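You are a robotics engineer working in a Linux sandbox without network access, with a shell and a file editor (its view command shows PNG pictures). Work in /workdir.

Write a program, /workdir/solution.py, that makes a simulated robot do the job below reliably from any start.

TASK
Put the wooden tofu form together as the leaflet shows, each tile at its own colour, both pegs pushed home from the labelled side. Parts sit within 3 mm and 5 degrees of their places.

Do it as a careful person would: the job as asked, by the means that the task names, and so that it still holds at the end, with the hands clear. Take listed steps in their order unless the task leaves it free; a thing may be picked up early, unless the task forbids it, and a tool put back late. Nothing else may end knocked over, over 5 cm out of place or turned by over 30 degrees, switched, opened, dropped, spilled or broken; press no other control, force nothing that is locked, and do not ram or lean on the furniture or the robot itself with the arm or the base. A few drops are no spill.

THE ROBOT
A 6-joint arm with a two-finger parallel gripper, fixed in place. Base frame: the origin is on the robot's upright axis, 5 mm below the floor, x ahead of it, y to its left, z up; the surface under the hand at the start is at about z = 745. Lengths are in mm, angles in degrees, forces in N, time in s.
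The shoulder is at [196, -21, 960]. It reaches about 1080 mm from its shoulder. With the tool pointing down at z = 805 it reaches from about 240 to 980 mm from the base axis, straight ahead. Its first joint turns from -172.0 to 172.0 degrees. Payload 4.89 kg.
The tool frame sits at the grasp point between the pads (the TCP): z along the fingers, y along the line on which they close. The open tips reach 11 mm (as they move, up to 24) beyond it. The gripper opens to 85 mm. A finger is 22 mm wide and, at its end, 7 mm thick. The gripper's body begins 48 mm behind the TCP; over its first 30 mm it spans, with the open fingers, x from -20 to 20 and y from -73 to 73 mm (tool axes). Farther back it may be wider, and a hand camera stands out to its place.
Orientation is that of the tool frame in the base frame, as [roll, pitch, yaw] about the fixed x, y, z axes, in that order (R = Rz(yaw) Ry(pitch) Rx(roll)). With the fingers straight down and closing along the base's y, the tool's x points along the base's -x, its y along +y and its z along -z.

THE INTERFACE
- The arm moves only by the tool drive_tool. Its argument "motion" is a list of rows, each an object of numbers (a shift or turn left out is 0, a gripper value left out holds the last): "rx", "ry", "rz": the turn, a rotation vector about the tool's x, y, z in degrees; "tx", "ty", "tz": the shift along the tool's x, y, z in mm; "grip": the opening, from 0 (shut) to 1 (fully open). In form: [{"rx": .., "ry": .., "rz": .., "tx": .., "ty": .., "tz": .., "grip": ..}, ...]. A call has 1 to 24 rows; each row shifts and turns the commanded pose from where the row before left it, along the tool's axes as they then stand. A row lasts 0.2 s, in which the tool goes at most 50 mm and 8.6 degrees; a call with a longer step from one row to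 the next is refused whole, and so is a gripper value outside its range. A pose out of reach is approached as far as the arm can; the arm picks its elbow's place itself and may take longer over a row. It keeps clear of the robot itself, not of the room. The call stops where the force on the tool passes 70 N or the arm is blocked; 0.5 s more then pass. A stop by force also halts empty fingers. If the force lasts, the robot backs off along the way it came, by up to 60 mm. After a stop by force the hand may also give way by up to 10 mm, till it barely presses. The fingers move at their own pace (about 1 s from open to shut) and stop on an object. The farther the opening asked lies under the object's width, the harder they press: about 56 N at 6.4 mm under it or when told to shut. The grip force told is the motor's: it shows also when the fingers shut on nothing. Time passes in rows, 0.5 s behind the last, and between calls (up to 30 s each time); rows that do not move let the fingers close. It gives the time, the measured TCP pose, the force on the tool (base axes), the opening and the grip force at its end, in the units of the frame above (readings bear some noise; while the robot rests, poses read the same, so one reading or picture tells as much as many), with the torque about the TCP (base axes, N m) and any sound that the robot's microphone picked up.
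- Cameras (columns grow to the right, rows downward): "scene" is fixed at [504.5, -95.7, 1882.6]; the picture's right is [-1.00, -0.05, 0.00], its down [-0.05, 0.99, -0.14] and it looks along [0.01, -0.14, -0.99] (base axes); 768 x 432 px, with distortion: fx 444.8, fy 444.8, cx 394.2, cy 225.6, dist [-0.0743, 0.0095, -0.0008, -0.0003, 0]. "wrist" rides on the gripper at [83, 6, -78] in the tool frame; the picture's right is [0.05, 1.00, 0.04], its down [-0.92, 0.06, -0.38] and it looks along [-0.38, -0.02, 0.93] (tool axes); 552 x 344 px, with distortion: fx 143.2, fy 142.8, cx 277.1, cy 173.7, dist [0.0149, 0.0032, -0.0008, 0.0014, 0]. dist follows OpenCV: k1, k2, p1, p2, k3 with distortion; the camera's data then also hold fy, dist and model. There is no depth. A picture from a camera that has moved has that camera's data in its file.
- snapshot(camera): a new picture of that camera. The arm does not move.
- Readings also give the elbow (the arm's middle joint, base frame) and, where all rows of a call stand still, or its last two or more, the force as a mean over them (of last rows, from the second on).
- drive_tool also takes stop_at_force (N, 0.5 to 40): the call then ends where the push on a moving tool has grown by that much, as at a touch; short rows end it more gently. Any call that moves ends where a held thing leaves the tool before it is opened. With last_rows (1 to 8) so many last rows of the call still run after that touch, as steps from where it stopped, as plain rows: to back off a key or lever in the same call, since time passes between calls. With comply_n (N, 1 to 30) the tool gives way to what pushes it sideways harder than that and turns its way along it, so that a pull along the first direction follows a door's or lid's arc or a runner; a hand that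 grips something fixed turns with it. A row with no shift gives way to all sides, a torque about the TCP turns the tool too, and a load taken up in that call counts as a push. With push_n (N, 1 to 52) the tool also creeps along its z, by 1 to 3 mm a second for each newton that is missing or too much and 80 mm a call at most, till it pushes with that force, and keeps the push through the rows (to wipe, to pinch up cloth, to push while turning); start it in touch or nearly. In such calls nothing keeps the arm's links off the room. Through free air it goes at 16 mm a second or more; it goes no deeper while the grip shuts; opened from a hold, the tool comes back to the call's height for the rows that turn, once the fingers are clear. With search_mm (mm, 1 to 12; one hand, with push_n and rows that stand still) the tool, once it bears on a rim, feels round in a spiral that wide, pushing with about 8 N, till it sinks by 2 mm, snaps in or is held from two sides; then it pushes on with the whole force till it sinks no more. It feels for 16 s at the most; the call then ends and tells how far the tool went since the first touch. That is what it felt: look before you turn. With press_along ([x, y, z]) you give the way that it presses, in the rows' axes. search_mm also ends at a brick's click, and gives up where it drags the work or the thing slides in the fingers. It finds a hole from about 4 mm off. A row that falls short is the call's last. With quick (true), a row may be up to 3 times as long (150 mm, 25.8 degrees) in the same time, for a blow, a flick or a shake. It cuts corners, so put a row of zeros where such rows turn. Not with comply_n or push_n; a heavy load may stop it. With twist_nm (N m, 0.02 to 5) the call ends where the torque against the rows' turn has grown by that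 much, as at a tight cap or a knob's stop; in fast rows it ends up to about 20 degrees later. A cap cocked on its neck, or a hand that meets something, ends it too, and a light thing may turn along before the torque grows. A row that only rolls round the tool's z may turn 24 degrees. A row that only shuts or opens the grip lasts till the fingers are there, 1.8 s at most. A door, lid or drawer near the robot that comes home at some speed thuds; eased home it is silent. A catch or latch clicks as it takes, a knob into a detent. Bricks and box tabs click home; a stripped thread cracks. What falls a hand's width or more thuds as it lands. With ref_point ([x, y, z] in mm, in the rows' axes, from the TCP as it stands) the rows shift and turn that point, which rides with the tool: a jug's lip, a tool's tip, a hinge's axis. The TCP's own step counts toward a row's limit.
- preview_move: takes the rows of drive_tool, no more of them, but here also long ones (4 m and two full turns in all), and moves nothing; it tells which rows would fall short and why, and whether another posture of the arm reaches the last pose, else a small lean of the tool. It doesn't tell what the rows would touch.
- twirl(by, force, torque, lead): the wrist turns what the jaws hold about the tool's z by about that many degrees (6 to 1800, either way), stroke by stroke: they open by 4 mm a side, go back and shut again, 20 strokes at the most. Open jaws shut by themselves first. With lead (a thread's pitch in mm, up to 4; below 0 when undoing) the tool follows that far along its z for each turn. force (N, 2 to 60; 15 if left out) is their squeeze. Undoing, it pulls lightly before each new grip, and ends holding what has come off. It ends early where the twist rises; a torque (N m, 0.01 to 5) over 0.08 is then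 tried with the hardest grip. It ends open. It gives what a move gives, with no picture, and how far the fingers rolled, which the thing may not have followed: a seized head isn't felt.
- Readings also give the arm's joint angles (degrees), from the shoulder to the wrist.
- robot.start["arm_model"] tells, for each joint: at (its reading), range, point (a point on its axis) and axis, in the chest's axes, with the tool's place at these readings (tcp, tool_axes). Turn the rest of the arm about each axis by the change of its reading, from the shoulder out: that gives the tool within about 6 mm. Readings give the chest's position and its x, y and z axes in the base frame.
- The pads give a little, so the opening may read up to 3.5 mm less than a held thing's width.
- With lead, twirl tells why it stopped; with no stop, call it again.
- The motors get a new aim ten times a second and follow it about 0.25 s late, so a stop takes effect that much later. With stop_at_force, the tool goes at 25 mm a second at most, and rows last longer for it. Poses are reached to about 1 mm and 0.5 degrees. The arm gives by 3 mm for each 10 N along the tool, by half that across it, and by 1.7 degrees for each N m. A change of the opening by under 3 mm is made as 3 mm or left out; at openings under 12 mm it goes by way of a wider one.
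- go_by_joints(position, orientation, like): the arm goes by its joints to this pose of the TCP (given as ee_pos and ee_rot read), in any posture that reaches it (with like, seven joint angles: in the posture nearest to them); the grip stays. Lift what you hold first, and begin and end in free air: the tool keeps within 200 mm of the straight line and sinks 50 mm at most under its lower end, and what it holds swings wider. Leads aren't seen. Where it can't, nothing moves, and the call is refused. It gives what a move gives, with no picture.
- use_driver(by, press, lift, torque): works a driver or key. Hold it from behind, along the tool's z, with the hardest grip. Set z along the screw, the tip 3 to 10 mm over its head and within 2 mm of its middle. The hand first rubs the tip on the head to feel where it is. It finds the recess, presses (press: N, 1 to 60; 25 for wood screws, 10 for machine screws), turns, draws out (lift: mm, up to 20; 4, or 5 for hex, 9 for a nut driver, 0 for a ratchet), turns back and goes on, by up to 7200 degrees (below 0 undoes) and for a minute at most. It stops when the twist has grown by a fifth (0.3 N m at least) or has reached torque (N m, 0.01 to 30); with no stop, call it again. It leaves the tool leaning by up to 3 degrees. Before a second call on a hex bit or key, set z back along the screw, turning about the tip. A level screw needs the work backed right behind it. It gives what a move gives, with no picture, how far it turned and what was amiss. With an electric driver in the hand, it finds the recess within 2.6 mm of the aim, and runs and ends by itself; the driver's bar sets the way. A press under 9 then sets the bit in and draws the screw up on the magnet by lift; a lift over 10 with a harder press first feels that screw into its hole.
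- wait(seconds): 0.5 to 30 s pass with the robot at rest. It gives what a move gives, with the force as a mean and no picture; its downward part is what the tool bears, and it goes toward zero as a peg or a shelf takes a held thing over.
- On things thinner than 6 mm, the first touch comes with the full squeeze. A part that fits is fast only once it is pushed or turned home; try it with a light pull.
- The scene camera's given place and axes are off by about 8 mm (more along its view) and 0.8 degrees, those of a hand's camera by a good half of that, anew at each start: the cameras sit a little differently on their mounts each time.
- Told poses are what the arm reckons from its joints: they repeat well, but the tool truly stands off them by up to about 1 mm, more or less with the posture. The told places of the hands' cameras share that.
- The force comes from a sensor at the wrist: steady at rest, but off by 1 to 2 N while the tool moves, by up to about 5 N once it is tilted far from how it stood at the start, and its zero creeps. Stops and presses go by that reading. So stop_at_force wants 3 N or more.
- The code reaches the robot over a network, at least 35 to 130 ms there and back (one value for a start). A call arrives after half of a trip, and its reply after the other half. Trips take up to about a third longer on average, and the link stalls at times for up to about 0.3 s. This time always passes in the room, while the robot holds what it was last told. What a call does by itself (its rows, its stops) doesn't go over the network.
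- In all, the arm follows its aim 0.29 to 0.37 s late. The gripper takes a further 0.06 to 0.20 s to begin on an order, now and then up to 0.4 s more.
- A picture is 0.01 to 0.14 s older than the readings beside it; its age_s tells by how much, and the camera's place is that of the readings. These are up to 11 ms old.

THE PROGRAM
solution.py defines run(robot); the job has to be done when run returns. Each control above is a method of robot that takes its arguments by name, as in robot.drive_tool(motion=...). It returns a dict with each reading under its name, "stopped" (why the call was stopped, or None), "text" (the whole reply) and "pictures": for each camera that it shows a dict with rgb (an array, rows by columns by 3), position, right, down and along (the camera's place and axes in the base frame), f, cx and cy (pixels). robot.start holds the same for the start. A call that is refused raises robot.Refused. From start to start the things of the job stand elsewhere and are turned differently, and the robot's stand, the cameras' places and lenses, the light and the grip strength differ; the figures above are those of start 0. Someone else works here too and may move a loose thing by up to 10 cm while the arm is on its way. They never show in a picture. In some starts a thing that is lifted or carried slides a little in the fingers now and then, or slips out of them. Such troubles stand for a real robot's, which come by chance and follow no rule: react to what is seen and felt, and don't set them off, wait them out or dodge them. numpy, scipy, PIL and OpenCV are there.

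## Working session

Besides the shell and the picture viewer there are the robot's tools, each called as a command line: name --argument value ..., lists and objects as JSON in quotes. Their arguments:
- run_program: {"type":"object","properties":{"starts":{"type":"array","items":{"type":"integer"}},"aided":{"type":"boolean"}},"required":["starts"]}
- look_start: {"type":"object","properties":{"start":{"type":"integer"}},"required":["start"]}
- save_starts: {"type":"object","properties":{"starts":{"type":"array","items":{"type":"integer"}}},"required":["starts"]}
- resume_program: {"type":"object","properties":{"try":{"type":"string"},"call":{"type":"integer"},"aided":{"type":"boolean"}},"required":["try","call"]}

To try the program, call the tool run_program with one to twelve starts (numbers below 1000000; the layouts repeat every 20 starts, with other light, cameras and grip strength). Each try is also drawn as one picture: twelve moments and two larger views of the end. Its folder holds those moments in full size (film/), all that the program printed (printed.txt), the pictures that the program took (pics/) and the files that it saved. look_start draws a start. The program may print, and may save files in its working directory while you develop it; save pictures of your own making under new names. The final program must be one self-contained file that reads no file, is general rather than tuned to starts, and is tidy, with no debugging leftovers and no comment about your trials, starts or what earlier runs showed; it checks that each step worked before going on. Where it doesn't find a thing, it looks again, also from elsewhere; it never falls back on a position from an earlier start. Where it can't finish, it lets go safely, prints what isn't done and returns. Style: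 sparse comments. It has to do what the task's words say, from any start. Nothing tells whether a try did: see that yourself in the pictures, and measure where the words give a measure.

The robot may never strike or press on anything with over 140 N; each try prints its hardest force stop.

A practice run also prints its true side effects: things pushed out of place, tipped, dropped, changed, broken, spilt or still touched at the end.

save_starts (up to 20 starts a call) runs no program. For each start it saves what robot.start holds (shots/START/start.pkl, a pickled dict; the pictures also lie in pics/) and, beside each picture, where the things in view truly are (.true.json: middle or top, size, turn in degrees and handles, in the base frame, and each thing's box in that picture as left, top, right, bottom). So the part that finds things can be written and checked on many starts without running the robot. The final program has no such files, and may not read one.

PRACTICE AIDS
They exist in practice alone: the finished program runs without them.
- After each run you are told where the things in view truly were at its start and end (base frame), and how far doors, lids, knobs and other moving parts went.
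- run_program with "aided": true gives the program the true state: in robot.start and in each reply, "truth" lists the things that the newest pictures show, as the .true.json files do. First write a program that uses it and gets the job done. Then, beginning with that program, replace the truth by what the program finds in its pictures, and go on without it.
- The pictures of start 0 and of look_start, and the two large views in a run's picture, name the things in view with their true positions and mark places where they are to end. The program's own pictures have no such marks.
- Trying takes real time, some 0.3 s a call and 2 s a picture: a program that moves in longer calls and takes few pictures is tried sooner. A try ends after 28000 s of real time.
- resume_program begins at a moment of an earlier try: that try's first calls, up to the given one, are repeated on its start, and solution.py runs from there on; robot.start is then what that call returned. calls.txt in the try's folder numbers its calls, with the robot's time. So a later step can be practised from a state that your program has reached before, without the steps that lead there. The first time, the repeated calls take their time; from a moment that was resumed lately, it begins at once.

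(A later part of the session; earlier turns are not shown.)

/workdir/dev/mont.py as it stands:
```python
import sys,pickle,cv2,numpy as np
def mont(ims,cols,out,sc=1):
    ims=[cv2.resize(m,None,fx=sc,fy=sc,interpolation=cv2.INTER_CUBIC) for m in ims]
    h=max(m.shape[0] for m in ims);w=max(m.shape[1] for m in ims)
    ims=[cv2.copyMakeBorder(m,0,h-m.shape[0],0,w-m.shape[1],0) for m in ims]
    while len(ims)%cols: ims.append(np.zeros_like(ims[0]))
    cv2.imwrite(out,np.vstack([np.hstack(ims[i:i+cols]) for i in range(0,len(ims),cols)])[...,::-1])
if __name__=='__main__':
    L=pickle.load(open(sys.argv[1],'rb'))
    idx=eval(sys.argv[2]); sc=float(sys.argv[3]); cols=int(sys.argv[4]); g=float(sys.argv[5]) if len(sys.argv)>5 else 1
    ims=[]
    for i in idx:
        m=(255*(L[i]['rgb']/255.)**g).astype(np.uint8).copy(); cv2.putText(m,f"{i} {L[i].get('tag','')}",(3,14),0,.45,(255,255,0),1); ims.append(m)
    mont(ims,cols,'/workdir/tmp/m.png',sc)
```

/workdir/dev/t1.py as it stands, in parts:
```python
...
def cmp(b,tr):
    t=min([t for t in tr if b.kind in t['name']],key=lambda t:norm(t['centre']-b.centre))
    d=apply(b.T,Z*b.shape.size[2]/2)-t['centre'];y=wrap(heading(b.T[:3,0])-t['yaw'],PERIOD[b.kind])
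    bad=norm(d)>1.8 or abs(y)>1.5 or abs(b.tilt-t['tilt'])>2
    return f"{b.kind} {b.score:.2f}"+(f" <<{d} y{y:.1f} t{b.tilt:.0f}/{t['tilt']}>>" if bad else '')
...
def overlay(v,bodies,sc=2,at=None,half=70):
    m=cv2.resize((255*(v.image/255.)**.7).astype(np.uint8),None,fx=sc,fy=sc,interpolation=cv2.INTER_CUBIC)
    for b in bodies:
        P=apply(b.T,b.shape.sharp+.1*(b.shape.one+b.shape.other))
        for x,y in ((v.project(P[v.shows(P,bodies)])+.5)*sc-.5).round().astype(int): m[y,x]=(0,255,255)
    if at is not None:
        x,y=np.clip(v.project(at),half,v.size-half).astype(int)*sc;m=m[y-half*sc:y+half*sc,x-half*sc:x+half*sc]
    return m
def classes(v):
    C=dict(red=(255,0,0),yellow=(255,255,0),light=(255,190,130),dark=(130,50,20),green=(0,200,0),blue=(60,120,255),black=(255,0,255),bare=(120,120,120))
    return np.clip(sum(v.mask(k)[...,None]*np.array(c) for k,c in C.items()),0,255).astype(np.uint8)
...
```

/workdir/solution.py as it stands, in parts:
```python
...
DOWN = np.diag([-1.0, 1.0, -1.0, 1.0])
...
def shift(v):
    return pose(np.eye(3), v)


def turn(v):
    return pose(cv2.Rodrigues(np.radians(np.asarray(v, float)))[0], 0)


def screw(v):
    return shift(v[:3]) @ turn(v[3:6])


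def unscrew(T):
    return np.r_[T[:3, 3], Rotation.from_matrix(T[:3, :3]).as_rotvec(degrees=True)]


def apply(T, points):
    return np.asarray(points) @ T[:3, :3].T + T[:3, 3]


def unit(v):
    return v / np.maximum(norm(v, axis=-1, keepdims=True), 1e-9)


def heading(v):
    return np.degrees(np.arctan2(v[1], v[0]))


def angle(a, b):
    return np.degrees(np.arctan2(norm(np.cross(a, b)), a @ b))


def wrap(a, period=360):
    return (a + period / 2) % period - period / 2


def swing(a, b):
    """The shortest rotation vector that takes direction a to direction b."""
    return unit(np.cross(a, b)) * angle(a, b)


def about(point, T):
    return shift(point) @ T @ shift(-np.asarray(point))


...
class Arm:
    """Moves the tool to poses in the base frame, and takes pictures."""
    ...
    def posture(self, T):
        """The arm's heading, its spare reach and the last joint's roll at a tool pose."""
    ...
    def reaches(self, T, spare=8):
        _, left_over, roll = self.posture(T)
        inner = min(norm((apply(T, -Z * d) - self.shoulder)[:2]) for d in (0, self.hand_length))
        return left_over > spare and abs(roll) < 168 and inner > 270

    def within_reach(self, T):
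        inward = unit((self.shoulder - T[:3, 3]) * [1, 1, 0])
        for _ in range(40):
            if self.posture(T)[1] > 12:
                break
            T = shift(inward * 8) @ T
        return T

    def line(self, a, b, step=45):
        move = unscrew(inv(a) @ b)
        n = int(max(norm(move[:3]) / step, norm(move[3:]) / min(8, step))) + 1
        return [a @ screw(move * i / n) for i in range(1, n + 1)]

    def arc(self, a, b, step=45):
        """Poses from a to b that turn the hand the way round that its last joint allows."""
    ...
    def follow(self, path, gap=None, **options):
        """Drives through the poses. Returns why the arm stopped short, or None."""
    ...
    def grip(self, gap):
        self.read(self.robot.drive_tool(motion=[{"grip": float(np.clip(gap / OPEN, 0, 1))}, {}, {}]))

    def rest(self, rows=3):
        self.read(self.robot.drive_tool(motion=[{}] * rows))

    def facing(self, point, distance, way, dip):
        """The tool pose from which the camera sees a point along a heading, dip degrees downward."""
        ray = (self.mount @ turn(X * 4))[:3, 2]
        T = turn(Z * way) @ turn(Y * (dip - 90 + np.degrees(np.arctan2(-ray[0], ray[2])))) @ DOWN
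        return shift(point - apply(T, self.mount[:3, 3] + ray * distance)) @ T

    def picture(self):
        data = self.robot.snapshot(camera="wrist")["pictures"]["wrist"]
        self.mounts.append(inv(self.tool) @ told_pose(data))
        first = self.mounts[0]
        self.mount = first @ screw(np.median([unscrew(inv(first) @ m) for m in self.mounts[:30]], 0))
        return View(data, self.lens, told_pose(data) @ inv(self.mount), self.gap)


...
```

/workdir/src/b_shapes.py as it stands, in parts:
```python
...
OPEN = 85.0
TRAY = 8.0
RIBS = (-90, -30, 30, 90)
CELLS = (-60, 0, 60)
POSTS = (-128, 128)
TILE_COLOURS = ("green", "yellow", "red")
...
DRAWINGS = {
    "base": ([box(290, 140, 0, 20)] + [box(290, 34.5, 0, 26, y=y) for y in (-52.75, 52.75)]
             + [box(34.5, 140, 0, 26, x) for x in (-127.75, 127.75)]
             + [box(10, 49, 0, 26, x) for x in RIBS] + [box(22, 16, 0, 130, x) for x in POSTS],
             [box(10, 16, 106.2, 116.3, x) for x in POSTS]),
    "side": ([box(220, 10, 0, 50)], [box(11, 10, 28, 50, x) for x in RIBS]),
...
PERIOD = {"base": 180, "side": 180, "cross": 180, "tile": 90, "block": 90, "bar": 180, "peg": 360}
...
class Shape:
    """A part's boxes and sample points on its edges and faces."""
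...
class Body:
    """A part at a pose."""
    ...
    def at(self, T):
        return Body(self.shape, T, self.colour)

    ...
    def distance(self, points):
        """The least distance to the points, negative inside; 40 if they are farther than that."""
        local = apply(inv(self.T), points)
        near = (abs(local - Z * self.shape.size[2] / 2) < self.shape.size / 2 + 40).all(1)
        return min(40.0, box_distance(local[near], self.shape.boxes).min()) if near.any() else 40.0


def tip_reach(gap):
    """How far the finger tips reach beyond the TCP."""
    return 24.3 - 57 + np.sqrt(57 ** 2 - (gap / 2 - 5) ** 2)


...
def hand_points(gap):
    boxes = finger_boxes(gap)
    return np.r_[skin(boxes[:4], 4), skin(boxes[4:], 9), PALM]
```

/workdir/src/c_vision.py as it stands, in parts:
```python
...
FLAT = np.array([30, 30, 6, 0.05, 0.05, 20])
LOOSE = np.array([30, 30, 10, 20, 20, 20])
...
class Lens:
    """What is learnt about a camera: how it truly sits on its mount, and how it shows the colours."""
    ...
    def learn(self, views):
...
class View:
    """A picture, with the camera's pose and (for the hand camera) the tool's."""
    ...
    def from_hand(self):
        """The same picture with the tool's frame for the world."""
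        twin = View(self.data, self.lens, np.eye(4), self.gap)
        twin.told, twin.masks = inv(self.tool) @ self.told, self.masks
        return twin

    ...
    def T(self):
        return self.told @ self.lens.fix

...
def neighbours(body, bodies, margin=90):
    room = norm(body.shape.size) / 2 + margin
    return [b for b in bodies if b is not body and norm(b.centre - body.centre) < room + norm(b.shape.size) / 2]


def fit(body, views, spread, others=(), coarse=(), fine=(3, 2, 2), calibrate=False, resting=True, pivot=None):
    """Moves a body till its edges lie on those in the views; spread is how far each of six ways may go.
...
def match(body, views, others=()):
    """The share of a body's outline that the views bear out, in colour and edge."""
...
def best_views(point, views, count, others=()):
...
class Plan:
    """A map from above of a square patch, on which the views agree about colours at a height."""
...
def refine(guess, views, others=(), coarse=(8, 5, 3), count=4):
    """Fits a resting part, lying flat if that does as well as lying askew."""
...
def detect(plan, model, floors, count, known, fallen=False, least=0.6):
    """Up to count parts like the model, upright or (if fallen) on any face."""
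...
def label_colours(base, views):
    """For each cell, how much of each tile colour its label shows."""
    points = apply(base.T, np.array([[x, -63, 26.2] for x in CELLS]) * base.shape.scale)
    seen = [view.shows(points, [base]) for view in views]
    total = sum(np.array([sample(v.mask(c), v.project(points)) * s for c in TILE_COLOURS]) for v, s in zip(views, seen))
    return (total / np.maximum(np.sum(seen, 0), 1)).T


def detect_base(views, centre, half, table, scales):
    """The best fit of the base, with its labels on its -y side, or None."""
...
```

View /workdir/tmp/m.png

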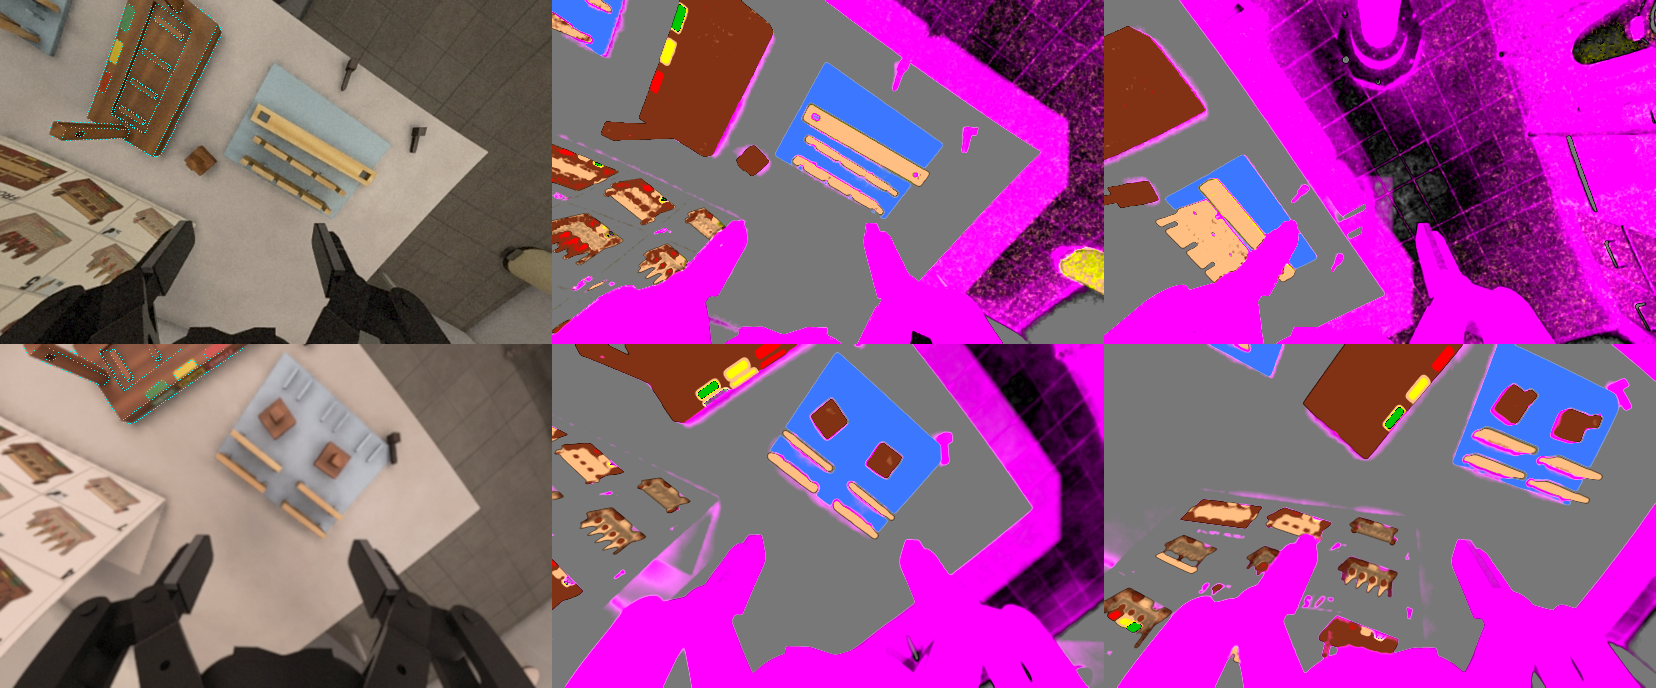

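```bash
cd /workdir
cat > src/e_job.py <<'EOF'
# ---------------------------------------------------------------- the bench

KIT = ([("bar", None, 1), ("side", None, 2), ("cross", None, 4), ("block", None, 3), ("peg", None, 2)]
       + [("tile", colour, 1) for colour in TILE_COLOURS])
TABLE_ABOUT = 745.0
TRAVEL = 160.0


class Setback(Exception):
    """A step went wrong and has to be taken up again."""


def note(*words):
    pass


class Bench:
    """Knows where things are, and takes the hand about among them."""

    def __init__(self, robot):
        self.arm = Arm(robot)
        self.table = TABLE_ABOUT
        self.base = self.held = None
        self.loose, self.slots, self.shapes = [], [], {}

    @property
    def scale(self):
        return self.base.shape.scale

    def form(self):
        return [self.base] + [s.part.at(self.base.T @ s.part.T) for s in self.slots if s.filled] if self.base else []

    def bodies(self):
        return self.form() + self.loose

    def carried(self, tool):
        return [self.held.at(tool @ self.held.T)] if self.held else []

    def clearance(self, points, bodies):
        return min([points[:, 2].min() - self.table] + [b.distance(points) for b in bodies])

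    def raised(self, T):
        """The pose above T at which the hand and its load pass over everything."""
        lowest = min([apply(T, hand_points(20))[:, 2].min()] + [b.foot for b in self.carried(T)])
        return self.arm.within_reach(shift(Z * max(0, self.table + TRAVEL - lowest)) @ T)

    def drive(self, path, **options):
        stopped = self.arm.follow(path, **options)
        if stopped and "as much as was asked" not in stopped:
            note("stopped:", stopped)
        self.check_hold()
        return stopped

    def move(self, T, step=45, **options):
        return self.drive(self.arm.line(self.arm.aim, T, step), **options)

    def check_hold(self):
        if self.held:
            width = grip_width(self.held)
            if self.arm.reply["stopped"] and self.arm.gap > width - 5 and "as much as was asked" not in self.arm.reply["stopped"]:
                self.arm.rest()
            if self.arm.gap < width - 5:
                self.held = None
                raise Setback("the part slipped out of the fingers")

    def go(self, T, gap=None):
        """Up, across at travel height, and down while feeling for anything in the way."""
        arm = self.arm
        here, there = self.raised(arm.aim), self.raised(T)
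        if self.drive(arm.line(arm.aim, here, 25) + arm.arc(here, there, 35 if self.held else 45)):
            raise Setback("the arm was stopped on its way")
        if gap is not None and abs(gap - arm.gap) > 1:
            arm.grip(gap)
        if there[2, 3] > T[2, 3] + 0.1 and self.move(T, 20, stop_at_force=6):
            raise Setback("the hand met something on its way down")

    def look(self, point, distance, way, dip):
        """A picture of a point from travel height or above; way is measured from the arm's heading."""
        self.go(self.raised(self.arm.facing(point, distance, heading(point - self.arm.shoulder) + way, dip)), OPEN)
        return self.arm.picture()

    def look_round(self, point, count=2):
        side = 90 if wrap(heading(-self.arm.aim[:3, 0]) - heading(point - self.arm.shoulder)) > 0 else -90
        outward = unit((point - self.arm.shoulder) * [1, 1, 0])
        across = np.cross(Z, outward) * np.sign(side)
        spots = [(-85, 0, 70), (60, 30, 85), (0, -90, 75), (-30, 100, 88)]
        return [self.look(point + a * outward + b * across, 230, side, dip) for a, b, dip in spots[:count]]

    def sweep(self, middle):
        foot = np.r_[self.arm.shoulder[:2], self.table]
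        spots = [(480, a) for a in (-50, -25, 0, 25, 50)] + [(760, a) for a in (40, 24, 8, -8, -24, -40)]
        return [self.look(foot + turn(Z * (middle + a))[:3, 0] * r, 340, -90, 86) for r, a in spots]

    def find_base(self):
        """Finds the base, and on it measures the kit's scale and the hand camera's true place."""
        arm = self.arm
        scene = View(arm.robot.start["pictures"]["scene"], Lens())
        scene.lens.learn([scene])
        hint = detect_base([scene], arm.shoulder, 1000, self.table, (1.0,))
        start = heading(arm.tool[:3, 3] - arm.shoulder)
        ways = [heading(hint.centre - arm.shoulder)] if hint and hint.score > 1.3 else []
        views = []
        for way in ways + [start, start + 60, start - 60]:
            views += self.sweep(way)
            arm.lens.learn(views)
            base = detect_base(views, arm.shoulder, 1000, self.table, (0.94, 1.0, 1.06))
            note("base", hint and hint.score, base and base.score)
            if not base or base.score < 1.3:
                continue
            close = [self.look(apply(base.T, [x, 0, 40]), distance, turned, dip) for x, distance, turned, dip in
                     ((-50, 230, -150, 70), (50, 260, -85, 55), (-60, 230, -10, 85), (0, 270, 0, 50),
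                      (-40, 260, 70, 55), (50, 230, 140, 70))]
            if abs(wrap(heading(base.centre - arm.shoulder) - way)) > 15:
                views = self.sweep(heading(base.centre - arm.shoulder))
            base = fit(base, close, FLAT * [1, 1, 3, 1, 1, 1], coarse=(14, 10, 6, 4, 3), calibrate=True)
            same = [v for v in best_views(base.centre, views, 6) if match(base, [v]) > 0.3]
            base = fit(base, close + same, FLAT, fine=(3, 2, 2, 1.5), calibrate=True)
            note("calibrated", base.score, len(same), base.shape.scale * 290, base.foot, unscrew(arm.lens.fix))
            if base.score > 0.65 and len(same) > 2:
                self.base, self.table = base, base.foot
                self.shapes = {kind: Shape(kind, self.scale) for kind in DRAWINGS}
                return views + close
            arm.lens.fix, views = np.eye(4), []
        raise Setback("the base was not found")

    def take_stock(self, views, centre, half, fallen=None):
        """Adds the parts that the views show and that aren't accounted for."""
        plan = Plan(views, centre, half)
        for least in (0.78, 0.62):
            for kind, colour, count in KIT:
                model = Body(self.shapes[kind], np.eye(4), colour)
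                count -= sum(alike(b, model) for b in self.bodies())
                floors = self.table + TRAY * self.scale * np.arange(3 if kind == "tile" else 2)
                if count > 0:
                    self.loose += detect(plan, model, floors, count, self.bodies(), kind == fallen, least)
        note("stock", [(b.kind, round(b.score, 2)) for b in self.loose])

    def refit_base(self, views):
        """Follows the base's small shifts. False if it isn't about where it was."""
        others = self.form()[1:] + self.loose + self.carried(views[-1].tool)
        spread = [10, 10, 0.3, 0.02, 0.02, 5]
        base = fit(self.base, views, spread, others)
        if base.score < 0.7:
            base = max(base, fit(self.base, views, spread, others, coarse=(14, 8, 5, 3)), key=lambda b: b.score)
        note("  base", base.score, unscrew(inv(self.base.T) @ base.T))
        if base.score > 0.55:
            self.base = base
        return base.score > 0.55

    def find_part(self, slot):
        """A loose part for the slot, seen afresh, and the views of it."""
        for attempt in range(4):
            choice = [b for b in self.loose if alike(b, slot.part)]
            if not choice:
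                self.take_stock(self.sweep(heading(self.base.centre - self.arm.shoulder) + 7 * attempt),
                                self.base.centre, 750, slot.part.kind)
                continue
            part = max(choice, key=lambda b: self.ease(b, slot))
            views = self.look_round(part.centre)
            for old in [part] + neighbours(part, self.loose, 20):
                self.loose.remove(old)
                new = refine(old, views, self.bodies())
                if new.score > 0.68:
                    self.loose.append(new)
                elif old is not part and len(best_views(old.centre, views, 2)) < 2:
                    self.loose.append(old)
                if old is part:
                    seen = new
                    note("  seen", new.score, new.tilt, new.foot - self.table, unscrew(inv(old.T) @ new.T))
            if seen in self.loose:
                return seen, views
            self.take_stock(views, part.centre, 260, part.kind)
        raise Setback("no such part was found")


def alike(a, b):
    return a.kind == b.kind and a.colour == b.colour


def grip_width(held):
    return {"side": 10, "cross": 10, "tile": 48.5, "block": 18, "bar": 36, "peg": 16}[held.kind] * held.shape.scale


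# ---------------------------------------------------------------- assembly


class Slot:
    """A part's place in the base's frame. It goes in along way, and may catch at rims short of its place."""

    def __init__(self, name, shape, place, rims, yaw=0, colour=None, way=-Z):
        self.name, self.way = name, way
        self.seat = shift(np.multiply(place, shape.scale)) @ turn(Z * yaw)
        self.part = Body(shape, self.seat, colour)
        self.rims = np.multiply(rims, shape.scale)
        self.aim = self.seat
        self.filled = False


def make_slots(shapes, colours):
    scale = shapes["base"].scale
    slots = [Slot("mould side", shapes["side"], (0, y, 20), [6]) for y in (30, -30)]
    for i in (0, 2, 1):
        slot = Slot(colours[i] + " tile", shapes["tile"], (CELLS[i], 0, 20), [50, 6] if i == 1 else [44], colour=colours[i])
        if i != 1:
            # The hand is too wide to go down beside a post: the tile is laid on the rib and then slid off it.
            slot.aim = shift([np.sign(CELLS[i]) * (117 * scale - 71), 0, 26 * scale])
        slots.append(slot)
    slots += [Slot("cross board", shapes["cross"], (RIBS[i], 0, 26), [44, 22], 90) for i in (1, 2, 0, 3)]
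    slots += [Slot("press block", shapes["block"], (x, 0, 32), [38]) for x in CELLS]
    slots += [Slot("press bar", shapes["bar"], (0, 0, 90), [40])]
    return slots + [Slot("locking peg", shapes["peg"], (x, 2, 106.6), [38, 33], way=Y) for x in POSTS]


def grasps(part):
    """Tool poses in the frame of an upright part, each with a cost."""
    scale, top = part.shape.scale, part.shape.size[2]
    both = (0, 180)
    options = {
        "side": itertools.product((0, -12, 12, -60, 60), (20, 13), both, (0, -12, 12, -24, 24)),
        "cross": itertools.product((0, -4, 4, -9, 9), (18, 11), both, (0, -15, 15, 30, 37, 44)),
        "tile": itertools.product((0, -8, 8), (5.5,), range(0, 360, 90), (0,)),
        "block": itertools.product((0,), (20,), range(0, 360, 90), (0, -15, 15)),
        "bar": itertools.product((-45, -30, -60, 0), (12, 8), both, (0, -12, 12)),
        "peg": itertools.product((23,), (12,), (-90,), (0, -15, 15, -30)),
    }[part.kind]
    if part.kind == "peg":
        options = [*options, *itertools.product((-23,), (12,), (90,), (0, -15, 15, 30))]
    found = []
    for x, depth, yaw, pitch in options:
        G = (turn(Z * yaw) @ shift([x * scale, 0, top - depth * scale]) @ turn(Y * pitch) @ DOWN
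             @ shift(-Z * tip_reach(grip_width(part))))
        first = found[0][2] if found else (x, depth)
        found.append((abs(x - first[0]) / 30 + (first[1] - depth) / 12 + abs(pitch) / 20, G, first))
    return [f[:2] for f in found]


def feeling_pattern(slot):
    """Offsets to try in the base's axes, the likeliest first."""
    if slot.part.kind == "peg":
        return [np.array([x, 0, z, 0, 0, 0]) for x in (0, 1.5, -1.5) for z in (0, 0.5, -0.5, 1, -1, 1.5, -1.5, 2, -2)]
    arm = slot.part.shape.size[0] / 2
    steps = sorted(itertools.product(range(-3, 4), range(-3, 4), (0, -1, 1)), key=lambda s: norm(np.multiply(s, [1, 1, 1.3])))
    return [0.55 * np.array([i, j, 0, 0, 0, np.degrees(k / arm)]) for i, j, k in steps]


class Assembler(Bench):

    def plan_grasp(self, part, slot):
        """The best (cost, grasp, opening, part's pose in the slot) that suits both picking and placing."""
        arm, width = self.arm, grip_width(part)
        near = neighbours(part, self.bodies(), 150)
        placing = hand_points(width + 5)
        openings = [(width + extra, hand_points(width + extra)) for extra in (16, 7)]
        best = (np.inf,)
        for cost, G in sorted(grasps(part), key=lambda g: g[0]):
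            pick = part.T @ G
            if cost >= best[0] or not (arm.reaches(pick) and arm.reaches(shift(Z * 65) @ pick)):
                continue
            cost += max(0, 40 - arm.posture(pick)[1]) / 20
            picking, gap = min((crowding(self.clearance(apply(pick, points), near)) + (width + 16 - gap) / 15, gap)
                               for gap, points in openings)
            for yaw in range(0, 360, PERIOD[part.kind]):
                goal = slot.aim @ turn(Z * yaw)
                place = self.base.T @ goal @ G
                total = cost + picking + abs(arm.posture(place)[2]) / 400
                if total < best[0] and arm.reaches(place) and arm.reaches(shift(Z * (self.table + TRAVEL - goal[2, 3] - self.base.foot)) @ place):
                    form = [b.at(shift(-Z * 4) @ b.T) for b in self.form()]
                    total += crowding(self.clearance(apply(place, placing), form))
                    if total < best[0]:
                        best = total, G, gap, goal
        return best

    def ease(self, part, slot):
        return -min(self.plan_grasp(part, slot)[0], 100) + 5 * part.score

    def pick(self, part, views, G, gap):
        arm = self.arm
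        self.go(shift(Z * 35) @ part.T @ G, gap)
        view = arm.picture()
        self.loose.remove(part)
        spread = LOOSE if part.tilt > 1 else FLAT
        part = fit(part, views + [view], spread, self.bodies())
        score = match(part, [view], self.bodies())
        note("  pre-grasp", score, part)
        self.loose.append(part)
        if score < 0.5:
            raise Setback("the part is no longer where it was")
        target = part.T @ G
        self.move(shift(part.T[:3, :3] @ part.up * 28) @ target, 20, stop_at_force=4)
        self.move(target, 3, stop_at_force=4)
        note("  at grasp", unscrew(inv(target) @ arm.tool))
        if norm(arm.tool[:3, 3] - target[:3, 3]) > 2.5:
            raise Setback("the fingers met something beside the part")
        arm.grip(0)
        note("  gap", arm.gap, grip_width(part), arm.reply["finger_force"], arm.force)
        if not -4.5 < arm.gap - grip_width(part) < 1.5:
            arm.grip(gap)
            raise Setback("the fingers didn't close on the part")
        self.loose.remove(part)
        self.held = part.at(between_pads(inv(arm.tool) @ part.T))
        self.move(shift(Z * 15) @ arm.aim, 5)
        self.move(shift(Z * 50) @ arm.aim, 15)

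    def refit_held(self, view):
        """Measures how the part sits in the fingers, where it may have slid."""
        hand = [view.from_hand()]
        pads = Z * (tip_reach(self.arm.gap) - 8)
        options = dict(resting=False, pivot=pads)
        firm = fit(self.held, hand, [0.5, 0.5, 0.3, 0.15, 1.5, 0.4], **options)
        slid = fit(self.held, hand, [8, 0.5, 8, 0.15, 12, 0.4], coarse=(16, 10, 6, 3), **options)
        note("  held", firm.score, unscrew(about(-pads, firm.T @ inv(self.held.T))), slid.score, unscrew(about(-pads, slid.T @ inv(self.held.T))))
        self.held = slid if slid.score > firm.score + 0.06 else firm

    def sight(self):
        """Measures the held part and the base in one picture."""
        view = self.arm.picture()
        self.refit_held(view)
        if not self.refit_base([view]):
            raise Setback("the base is no longer where it was")

    def insert(self, slot, goal):
        arm = self.arm

        def tool(short, offset=np.zeros(6)):
            return self.base.T @ shift(-slot.way * short) @ about(goal[:3, 3], screw(offset)) @ goal @ inv(self.held.T)

        def remaining():
            return (tool(0)[:3, 3] - arm.tool[:3, 3]) @ self.base.T[:3, :3] @ slot.way

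        hover = slot.rims[0] + 5
        self.go(self.raised(tool(hover)))
        self.sight()
        self.go(tool(hover))
        pattern = feeling_pattern(slot)
        for tries in (6, 14, 40):
            self.sight()
            short = hover
            for n, offset in enumerate(pattern[:tries]):
                self.move(tool(short, offset), 4)
                self.move(tool(-2, offset), 2, stop_at_force=3.5)
                left = remaining()
                note("  feel", n, left, unscrew(inv(goal) @ inv(self.base.T) @ arm.tool @ self.held.T), arm.force, arm.torque)
                if 1.8 < left < slot.rims[-1] - 6:
                    self.move(tool(-2, offset), 2, stop_at_force=10)
                    left = remaining()
                    note("  push", left, arm.force)
                    if slot.part.kind == "peg":
                        return
                if left < 1.8:
                    return
                short = left + 3
                self.move(shift(self.base.T[:3, :3] @ slot.way * -3) @ arm.aim, 4)
            self.move(shift(self.base.T[:3, :3] @ slot.way * (short - hover)) @ arm.aim, 4)
        raise Setback("the part doesn't go in")

    def let_go(self):
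        gap = grip_width(self.held) + 6
        self.held = None
        self.arm.grip(gap)
        self.move(shift(Z * 25) @ self.arm.aim, 6)

    def slide_tile(self, slot):
        """Pushes a tile off the rib into its cell with the shut fingers."""
        outward = np.sign(slot.seat[0, 3])
        self.move(self.raised(self.arm.aim), 25)
        yaw = 90 * np.sign(wrap(heading(-self.arm.aim[:3, 0]) - heading(self.base.T[:3, 0])))

        def behind(x, lead):
            place = [x - outward * (24.25 * self.scale + 7.5 + lead), 0, 33.5 * self.scale + tip_reach(0)]
            return self.base.T @ shift(place) @ turn(Z * yaw) @ DOWN

        self.go(behind(slot.aim[0, 3], 5), 0)
        self.move(behind(slot.seat[0, 3], -2), 1.5, stop_at_force=4)
        note("  slid", unscrew(inv(behind(slot.seat[0, 3], 0)) @ self.arm.tool)[:3])
        self.move(shift(self.base.T[:3, 0] * -3 * outward) @ self.arm.aim)

    def inspect(self, slot):
        views = self.look_round(apply(self.base.T, slot.seat[:3, 3] * [0.6, 0, 1]))
        slot.filled = True
        self.refit_base(views)
        slot.filled = False
        part = fit(slot.part.at(self.base.T @ slot.seat), views, [3, 3, 3, 3, 3, 3], self.bodies(), fine=(4, 3, 2, 2))
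        note("  inspect", part.score, unscrew(inv(self.base.T @ slot.seat) @ part.T), part)
        slot.filled = True

    def install(self, slot):
        note(slot.name)
        part, views = self.find_part(slot)
        cost, *plan = self.plan_grasp(part, slot)
        if cost > 40:
            raise Setback("there is no room to take the part")
        G, gap, goal = plan
        note("  plan", cost, gap, G[:3, 3], angle(G[:3, 2], -Z))
        self.pick(part, views, G, gap)
        self.insert(slot, goal)
        self.let_go()
        if slot.aim is not slot.seat:
            self.slide_tile(slot)
        self.inspect(slot)

    def assemble(self):
        views = self.find_base()
        shown = label_colours(self.base, views)
        order = max(itertools.permutations(range(3)), key=lambda p: shown[range(3), p].sum())
        self.slots = make_slots(self.shapes, [TILE_COLOURS[i] for i in order])
        self.take_stock(views, self.base.centre, 750)
        for slot in self.slots:
            for _ in range(3):
                try:
                    self.install(slot)
                    break
                except Setback as why:
                    print(f"{slot.name}: {why}")
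                    if self.held:
                        return
            else:
                return


def crowding(room):
    return max(0, 4 - room) ** 2 / 2


def between_pads(H):
    """A part's pose in the tool's frame once the pads have centred and squared it."""
    k = abs(H[1, :3]).argmax()
    H = about(Z * 15, turn(swing(H[:3, k], Y * np.sign(H[1, k])))) @ H
    return shift(-Y * H[1, 3]) @ H


def run(robot):
    job = Assembler(robot)
    job.assemble()
EOF
cat > dev/hook.py <<'EOF'


import pickle, time, traceback
np.set_printoptions(suppress=True, precision=2, linewidth=200)
_L = dict(log=[], notes=[], truth=None)
_job = [None]
def _cmp(b):
    tr = [t for t in _L['truth'] or [] if b.kind in t['name']]
    if not tr: return ''
    t = min(tr, key=lambda t: norm(t['centre'] - b.centre))
    return f"[vs truth {apply(b.T, Z * b.shape.size[2] / 2) - t['centre']} y{wrap(heading(b.T[:3, 0]) - t['yaw'], PERIOD[b.kind]):.1f} t{b.tilt:.0f}/{t['tilt']}]"
def note(*w):
    s = ' '.join(f'{x:.2f}' if isinstance(x, (float, np.floating)) else _cmp(x) if isinstance(x, Body) else str(x).replace('np.float64', '') for x in w)
    _L['notes'].append(f"{_job[0].arm.reply['clock']:.0f}s p{len(_L['log']) - 1} " + ' '.join(s.split()).join(['  ' * s.startswith(' '), '']))
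_print = print
def print(*w):
    note('PRINT', *w); _print(*w)
_picture = Arm.picture
def _pic(self):
    v = _picture(self); j = _job[0]
    f = lambda b: (b.kind, b.colour, b.T, b.shape.scale)
    _L['log'].append(dict(v.data, tool=v.tool, gap=v.gap, fix=self.lens.fix, white=self.lens.white, hue=dict(self.lens.hue), truth=_L['truth'],
                          bodies=[f(b) for b in j.bodies()], held=j.held and f(j.held), tag=''))
    return v
Arm.picture = _pic
class _Spy:
    def __init__(s, r): s.r = r; s.start = r.start; s.Refused = r.Refused
    def __getattr__(s, n):
        def call(**k):
            o = getattr(s.r, n)(**k)
            if o.get('truth') and n == 'snapshot': _L['truth'] = o['truth']
            for l in o['text'].splitlines():
                if 'sound' in l or 'heard' in l: note('SOUND', l)
            return o
        return call
_init = Bench.__init__
def _i(self, r): _job[0] = self; _init(self, r)
Bench.__init__ = _i
_run = run
def run(robot):
    t = time.time()
    try: _run(_Spy(robot))
    except Exception: print(traceback.format_exc()[-700:])
    _print('filled', sum(s.filled for s in _job[0].slots), 'real', round(time.time() - t), 'cpu', round(time.process_time()))
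    open('notes.txt', 'w').write('\n'.join(_L['notes']) + '\n')
    for l in _L['log']: l['rgb'] = None
    pickle.dump(_L, open('log.pkl', 'wb'))
EOF
cat > dev/build.sh <<'EOF'
cd /workdir; cat src/*.py > solution.py; [ "$1" = dev ] && cat dev/hook.py >> solution.py; python3 -c "import solution"; rm -rf __pycache__
EOF
sh dev/build.sh dev; df -h . | tail -1
```

```text
/dev/vda        252G  1.7G   80G   2% /
```

run_program --starts '[4]' --aided true

```text
start 4: the program ran to its end; ended at 352 s after 239 calls; force stops 0; side effects: mould side0 is still touched; picture: runs/008_start4/film.png
truly, at the start (base frame, mm): mould base middle [605.0, -369.0, 812.0], turned -112.0 degrees; mould side middle [813.0, -111.0, 781.0], turned 48.0 degrees; mould side middle [777.0, -79.0, 781.0], turned 48.0 degrees; green pattern tile middle [105.0, -534.0, 755.0], turned 40.0 degrees; press block middle [479.0, -593.0, 777.0], turned -151.0 degrees; yellow pattern tile middle [308.0, -401.0, 770.0], turned 163.0 degrees; press block middle [314.0, -522.0, 784.0], turned 141.0 degrees; red pattern tile middle [241.0, -374.0, 755.0], turned 153.0 degrees; press block middle [243.0, -590.0, 784.0], turned 108.0 degrees; cross board middle [425.0, -548.0, 778.0], turned 52.0 degrees; cross board middle [403.0, -512.0, 778.0], turned 48.0 degrees; cross board middle [344.0, -642.0, 778.0], turned 48.0 degrees; cross board middle [311.0, -612.0, 778.0], turned 48.0 degrees; press bar middle [708.0, -29.0, 764.0], turned -124.0 degrees; locking peg middle [675.0, 74.0, 757.0], turned 173.0 degrees; locking peg middle [476.0, -189.0, 757.0], turned -126.0 degrees
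truly, at the end (base frame, mm): mould base middle [605.0, -369.0, 812.0], turned -112.0 degrees; mould side middle [631.0, -382.0, 800.0], turned -113.0 degrees; mould side middle [777.0, -79.0, 781.0], turned 48.0 degrees; green pattern tile middle [105.0, -534.0, 755.0], turned 40.0 degrees; press block middle [479.0, -593.0, 777.0], turned -151.0 degrees; yellow pattern tile middle [308.0, -401.0, 770.0], turned 163.0 degrees; press block middle [314.0, -522.0, 784.0], turned 141.0 degrees; red pattern tile middle [241.0, -374.0, 755.0], turned 153.0 degrees; press block middle [243.0, -590.0, 784.0], turned 108.0 degrees; cross board middle [425.0, -548.0, 778.0], turned 52.0 degrees; cross board middle [403.0, -512.0, 778.0], turned 48.0 degrees; cross board middle [344.0, -642.0, 778.0], turned 48.0 degrees; cross board middle [311.0, -612.0, 778.0], turned 48.0 degrees; press bar middle [708.0, -29.0, 764.0], turned -124.0 degrees; locking peg middle [675.0, 74.0, 757.0], turned 173.0 degrees; locking peg middle [476.0, -189.0, 757.0], turned -126.0 degrees
mould side: the part doesn't go in
filled 0 real 309 cpu 12
```

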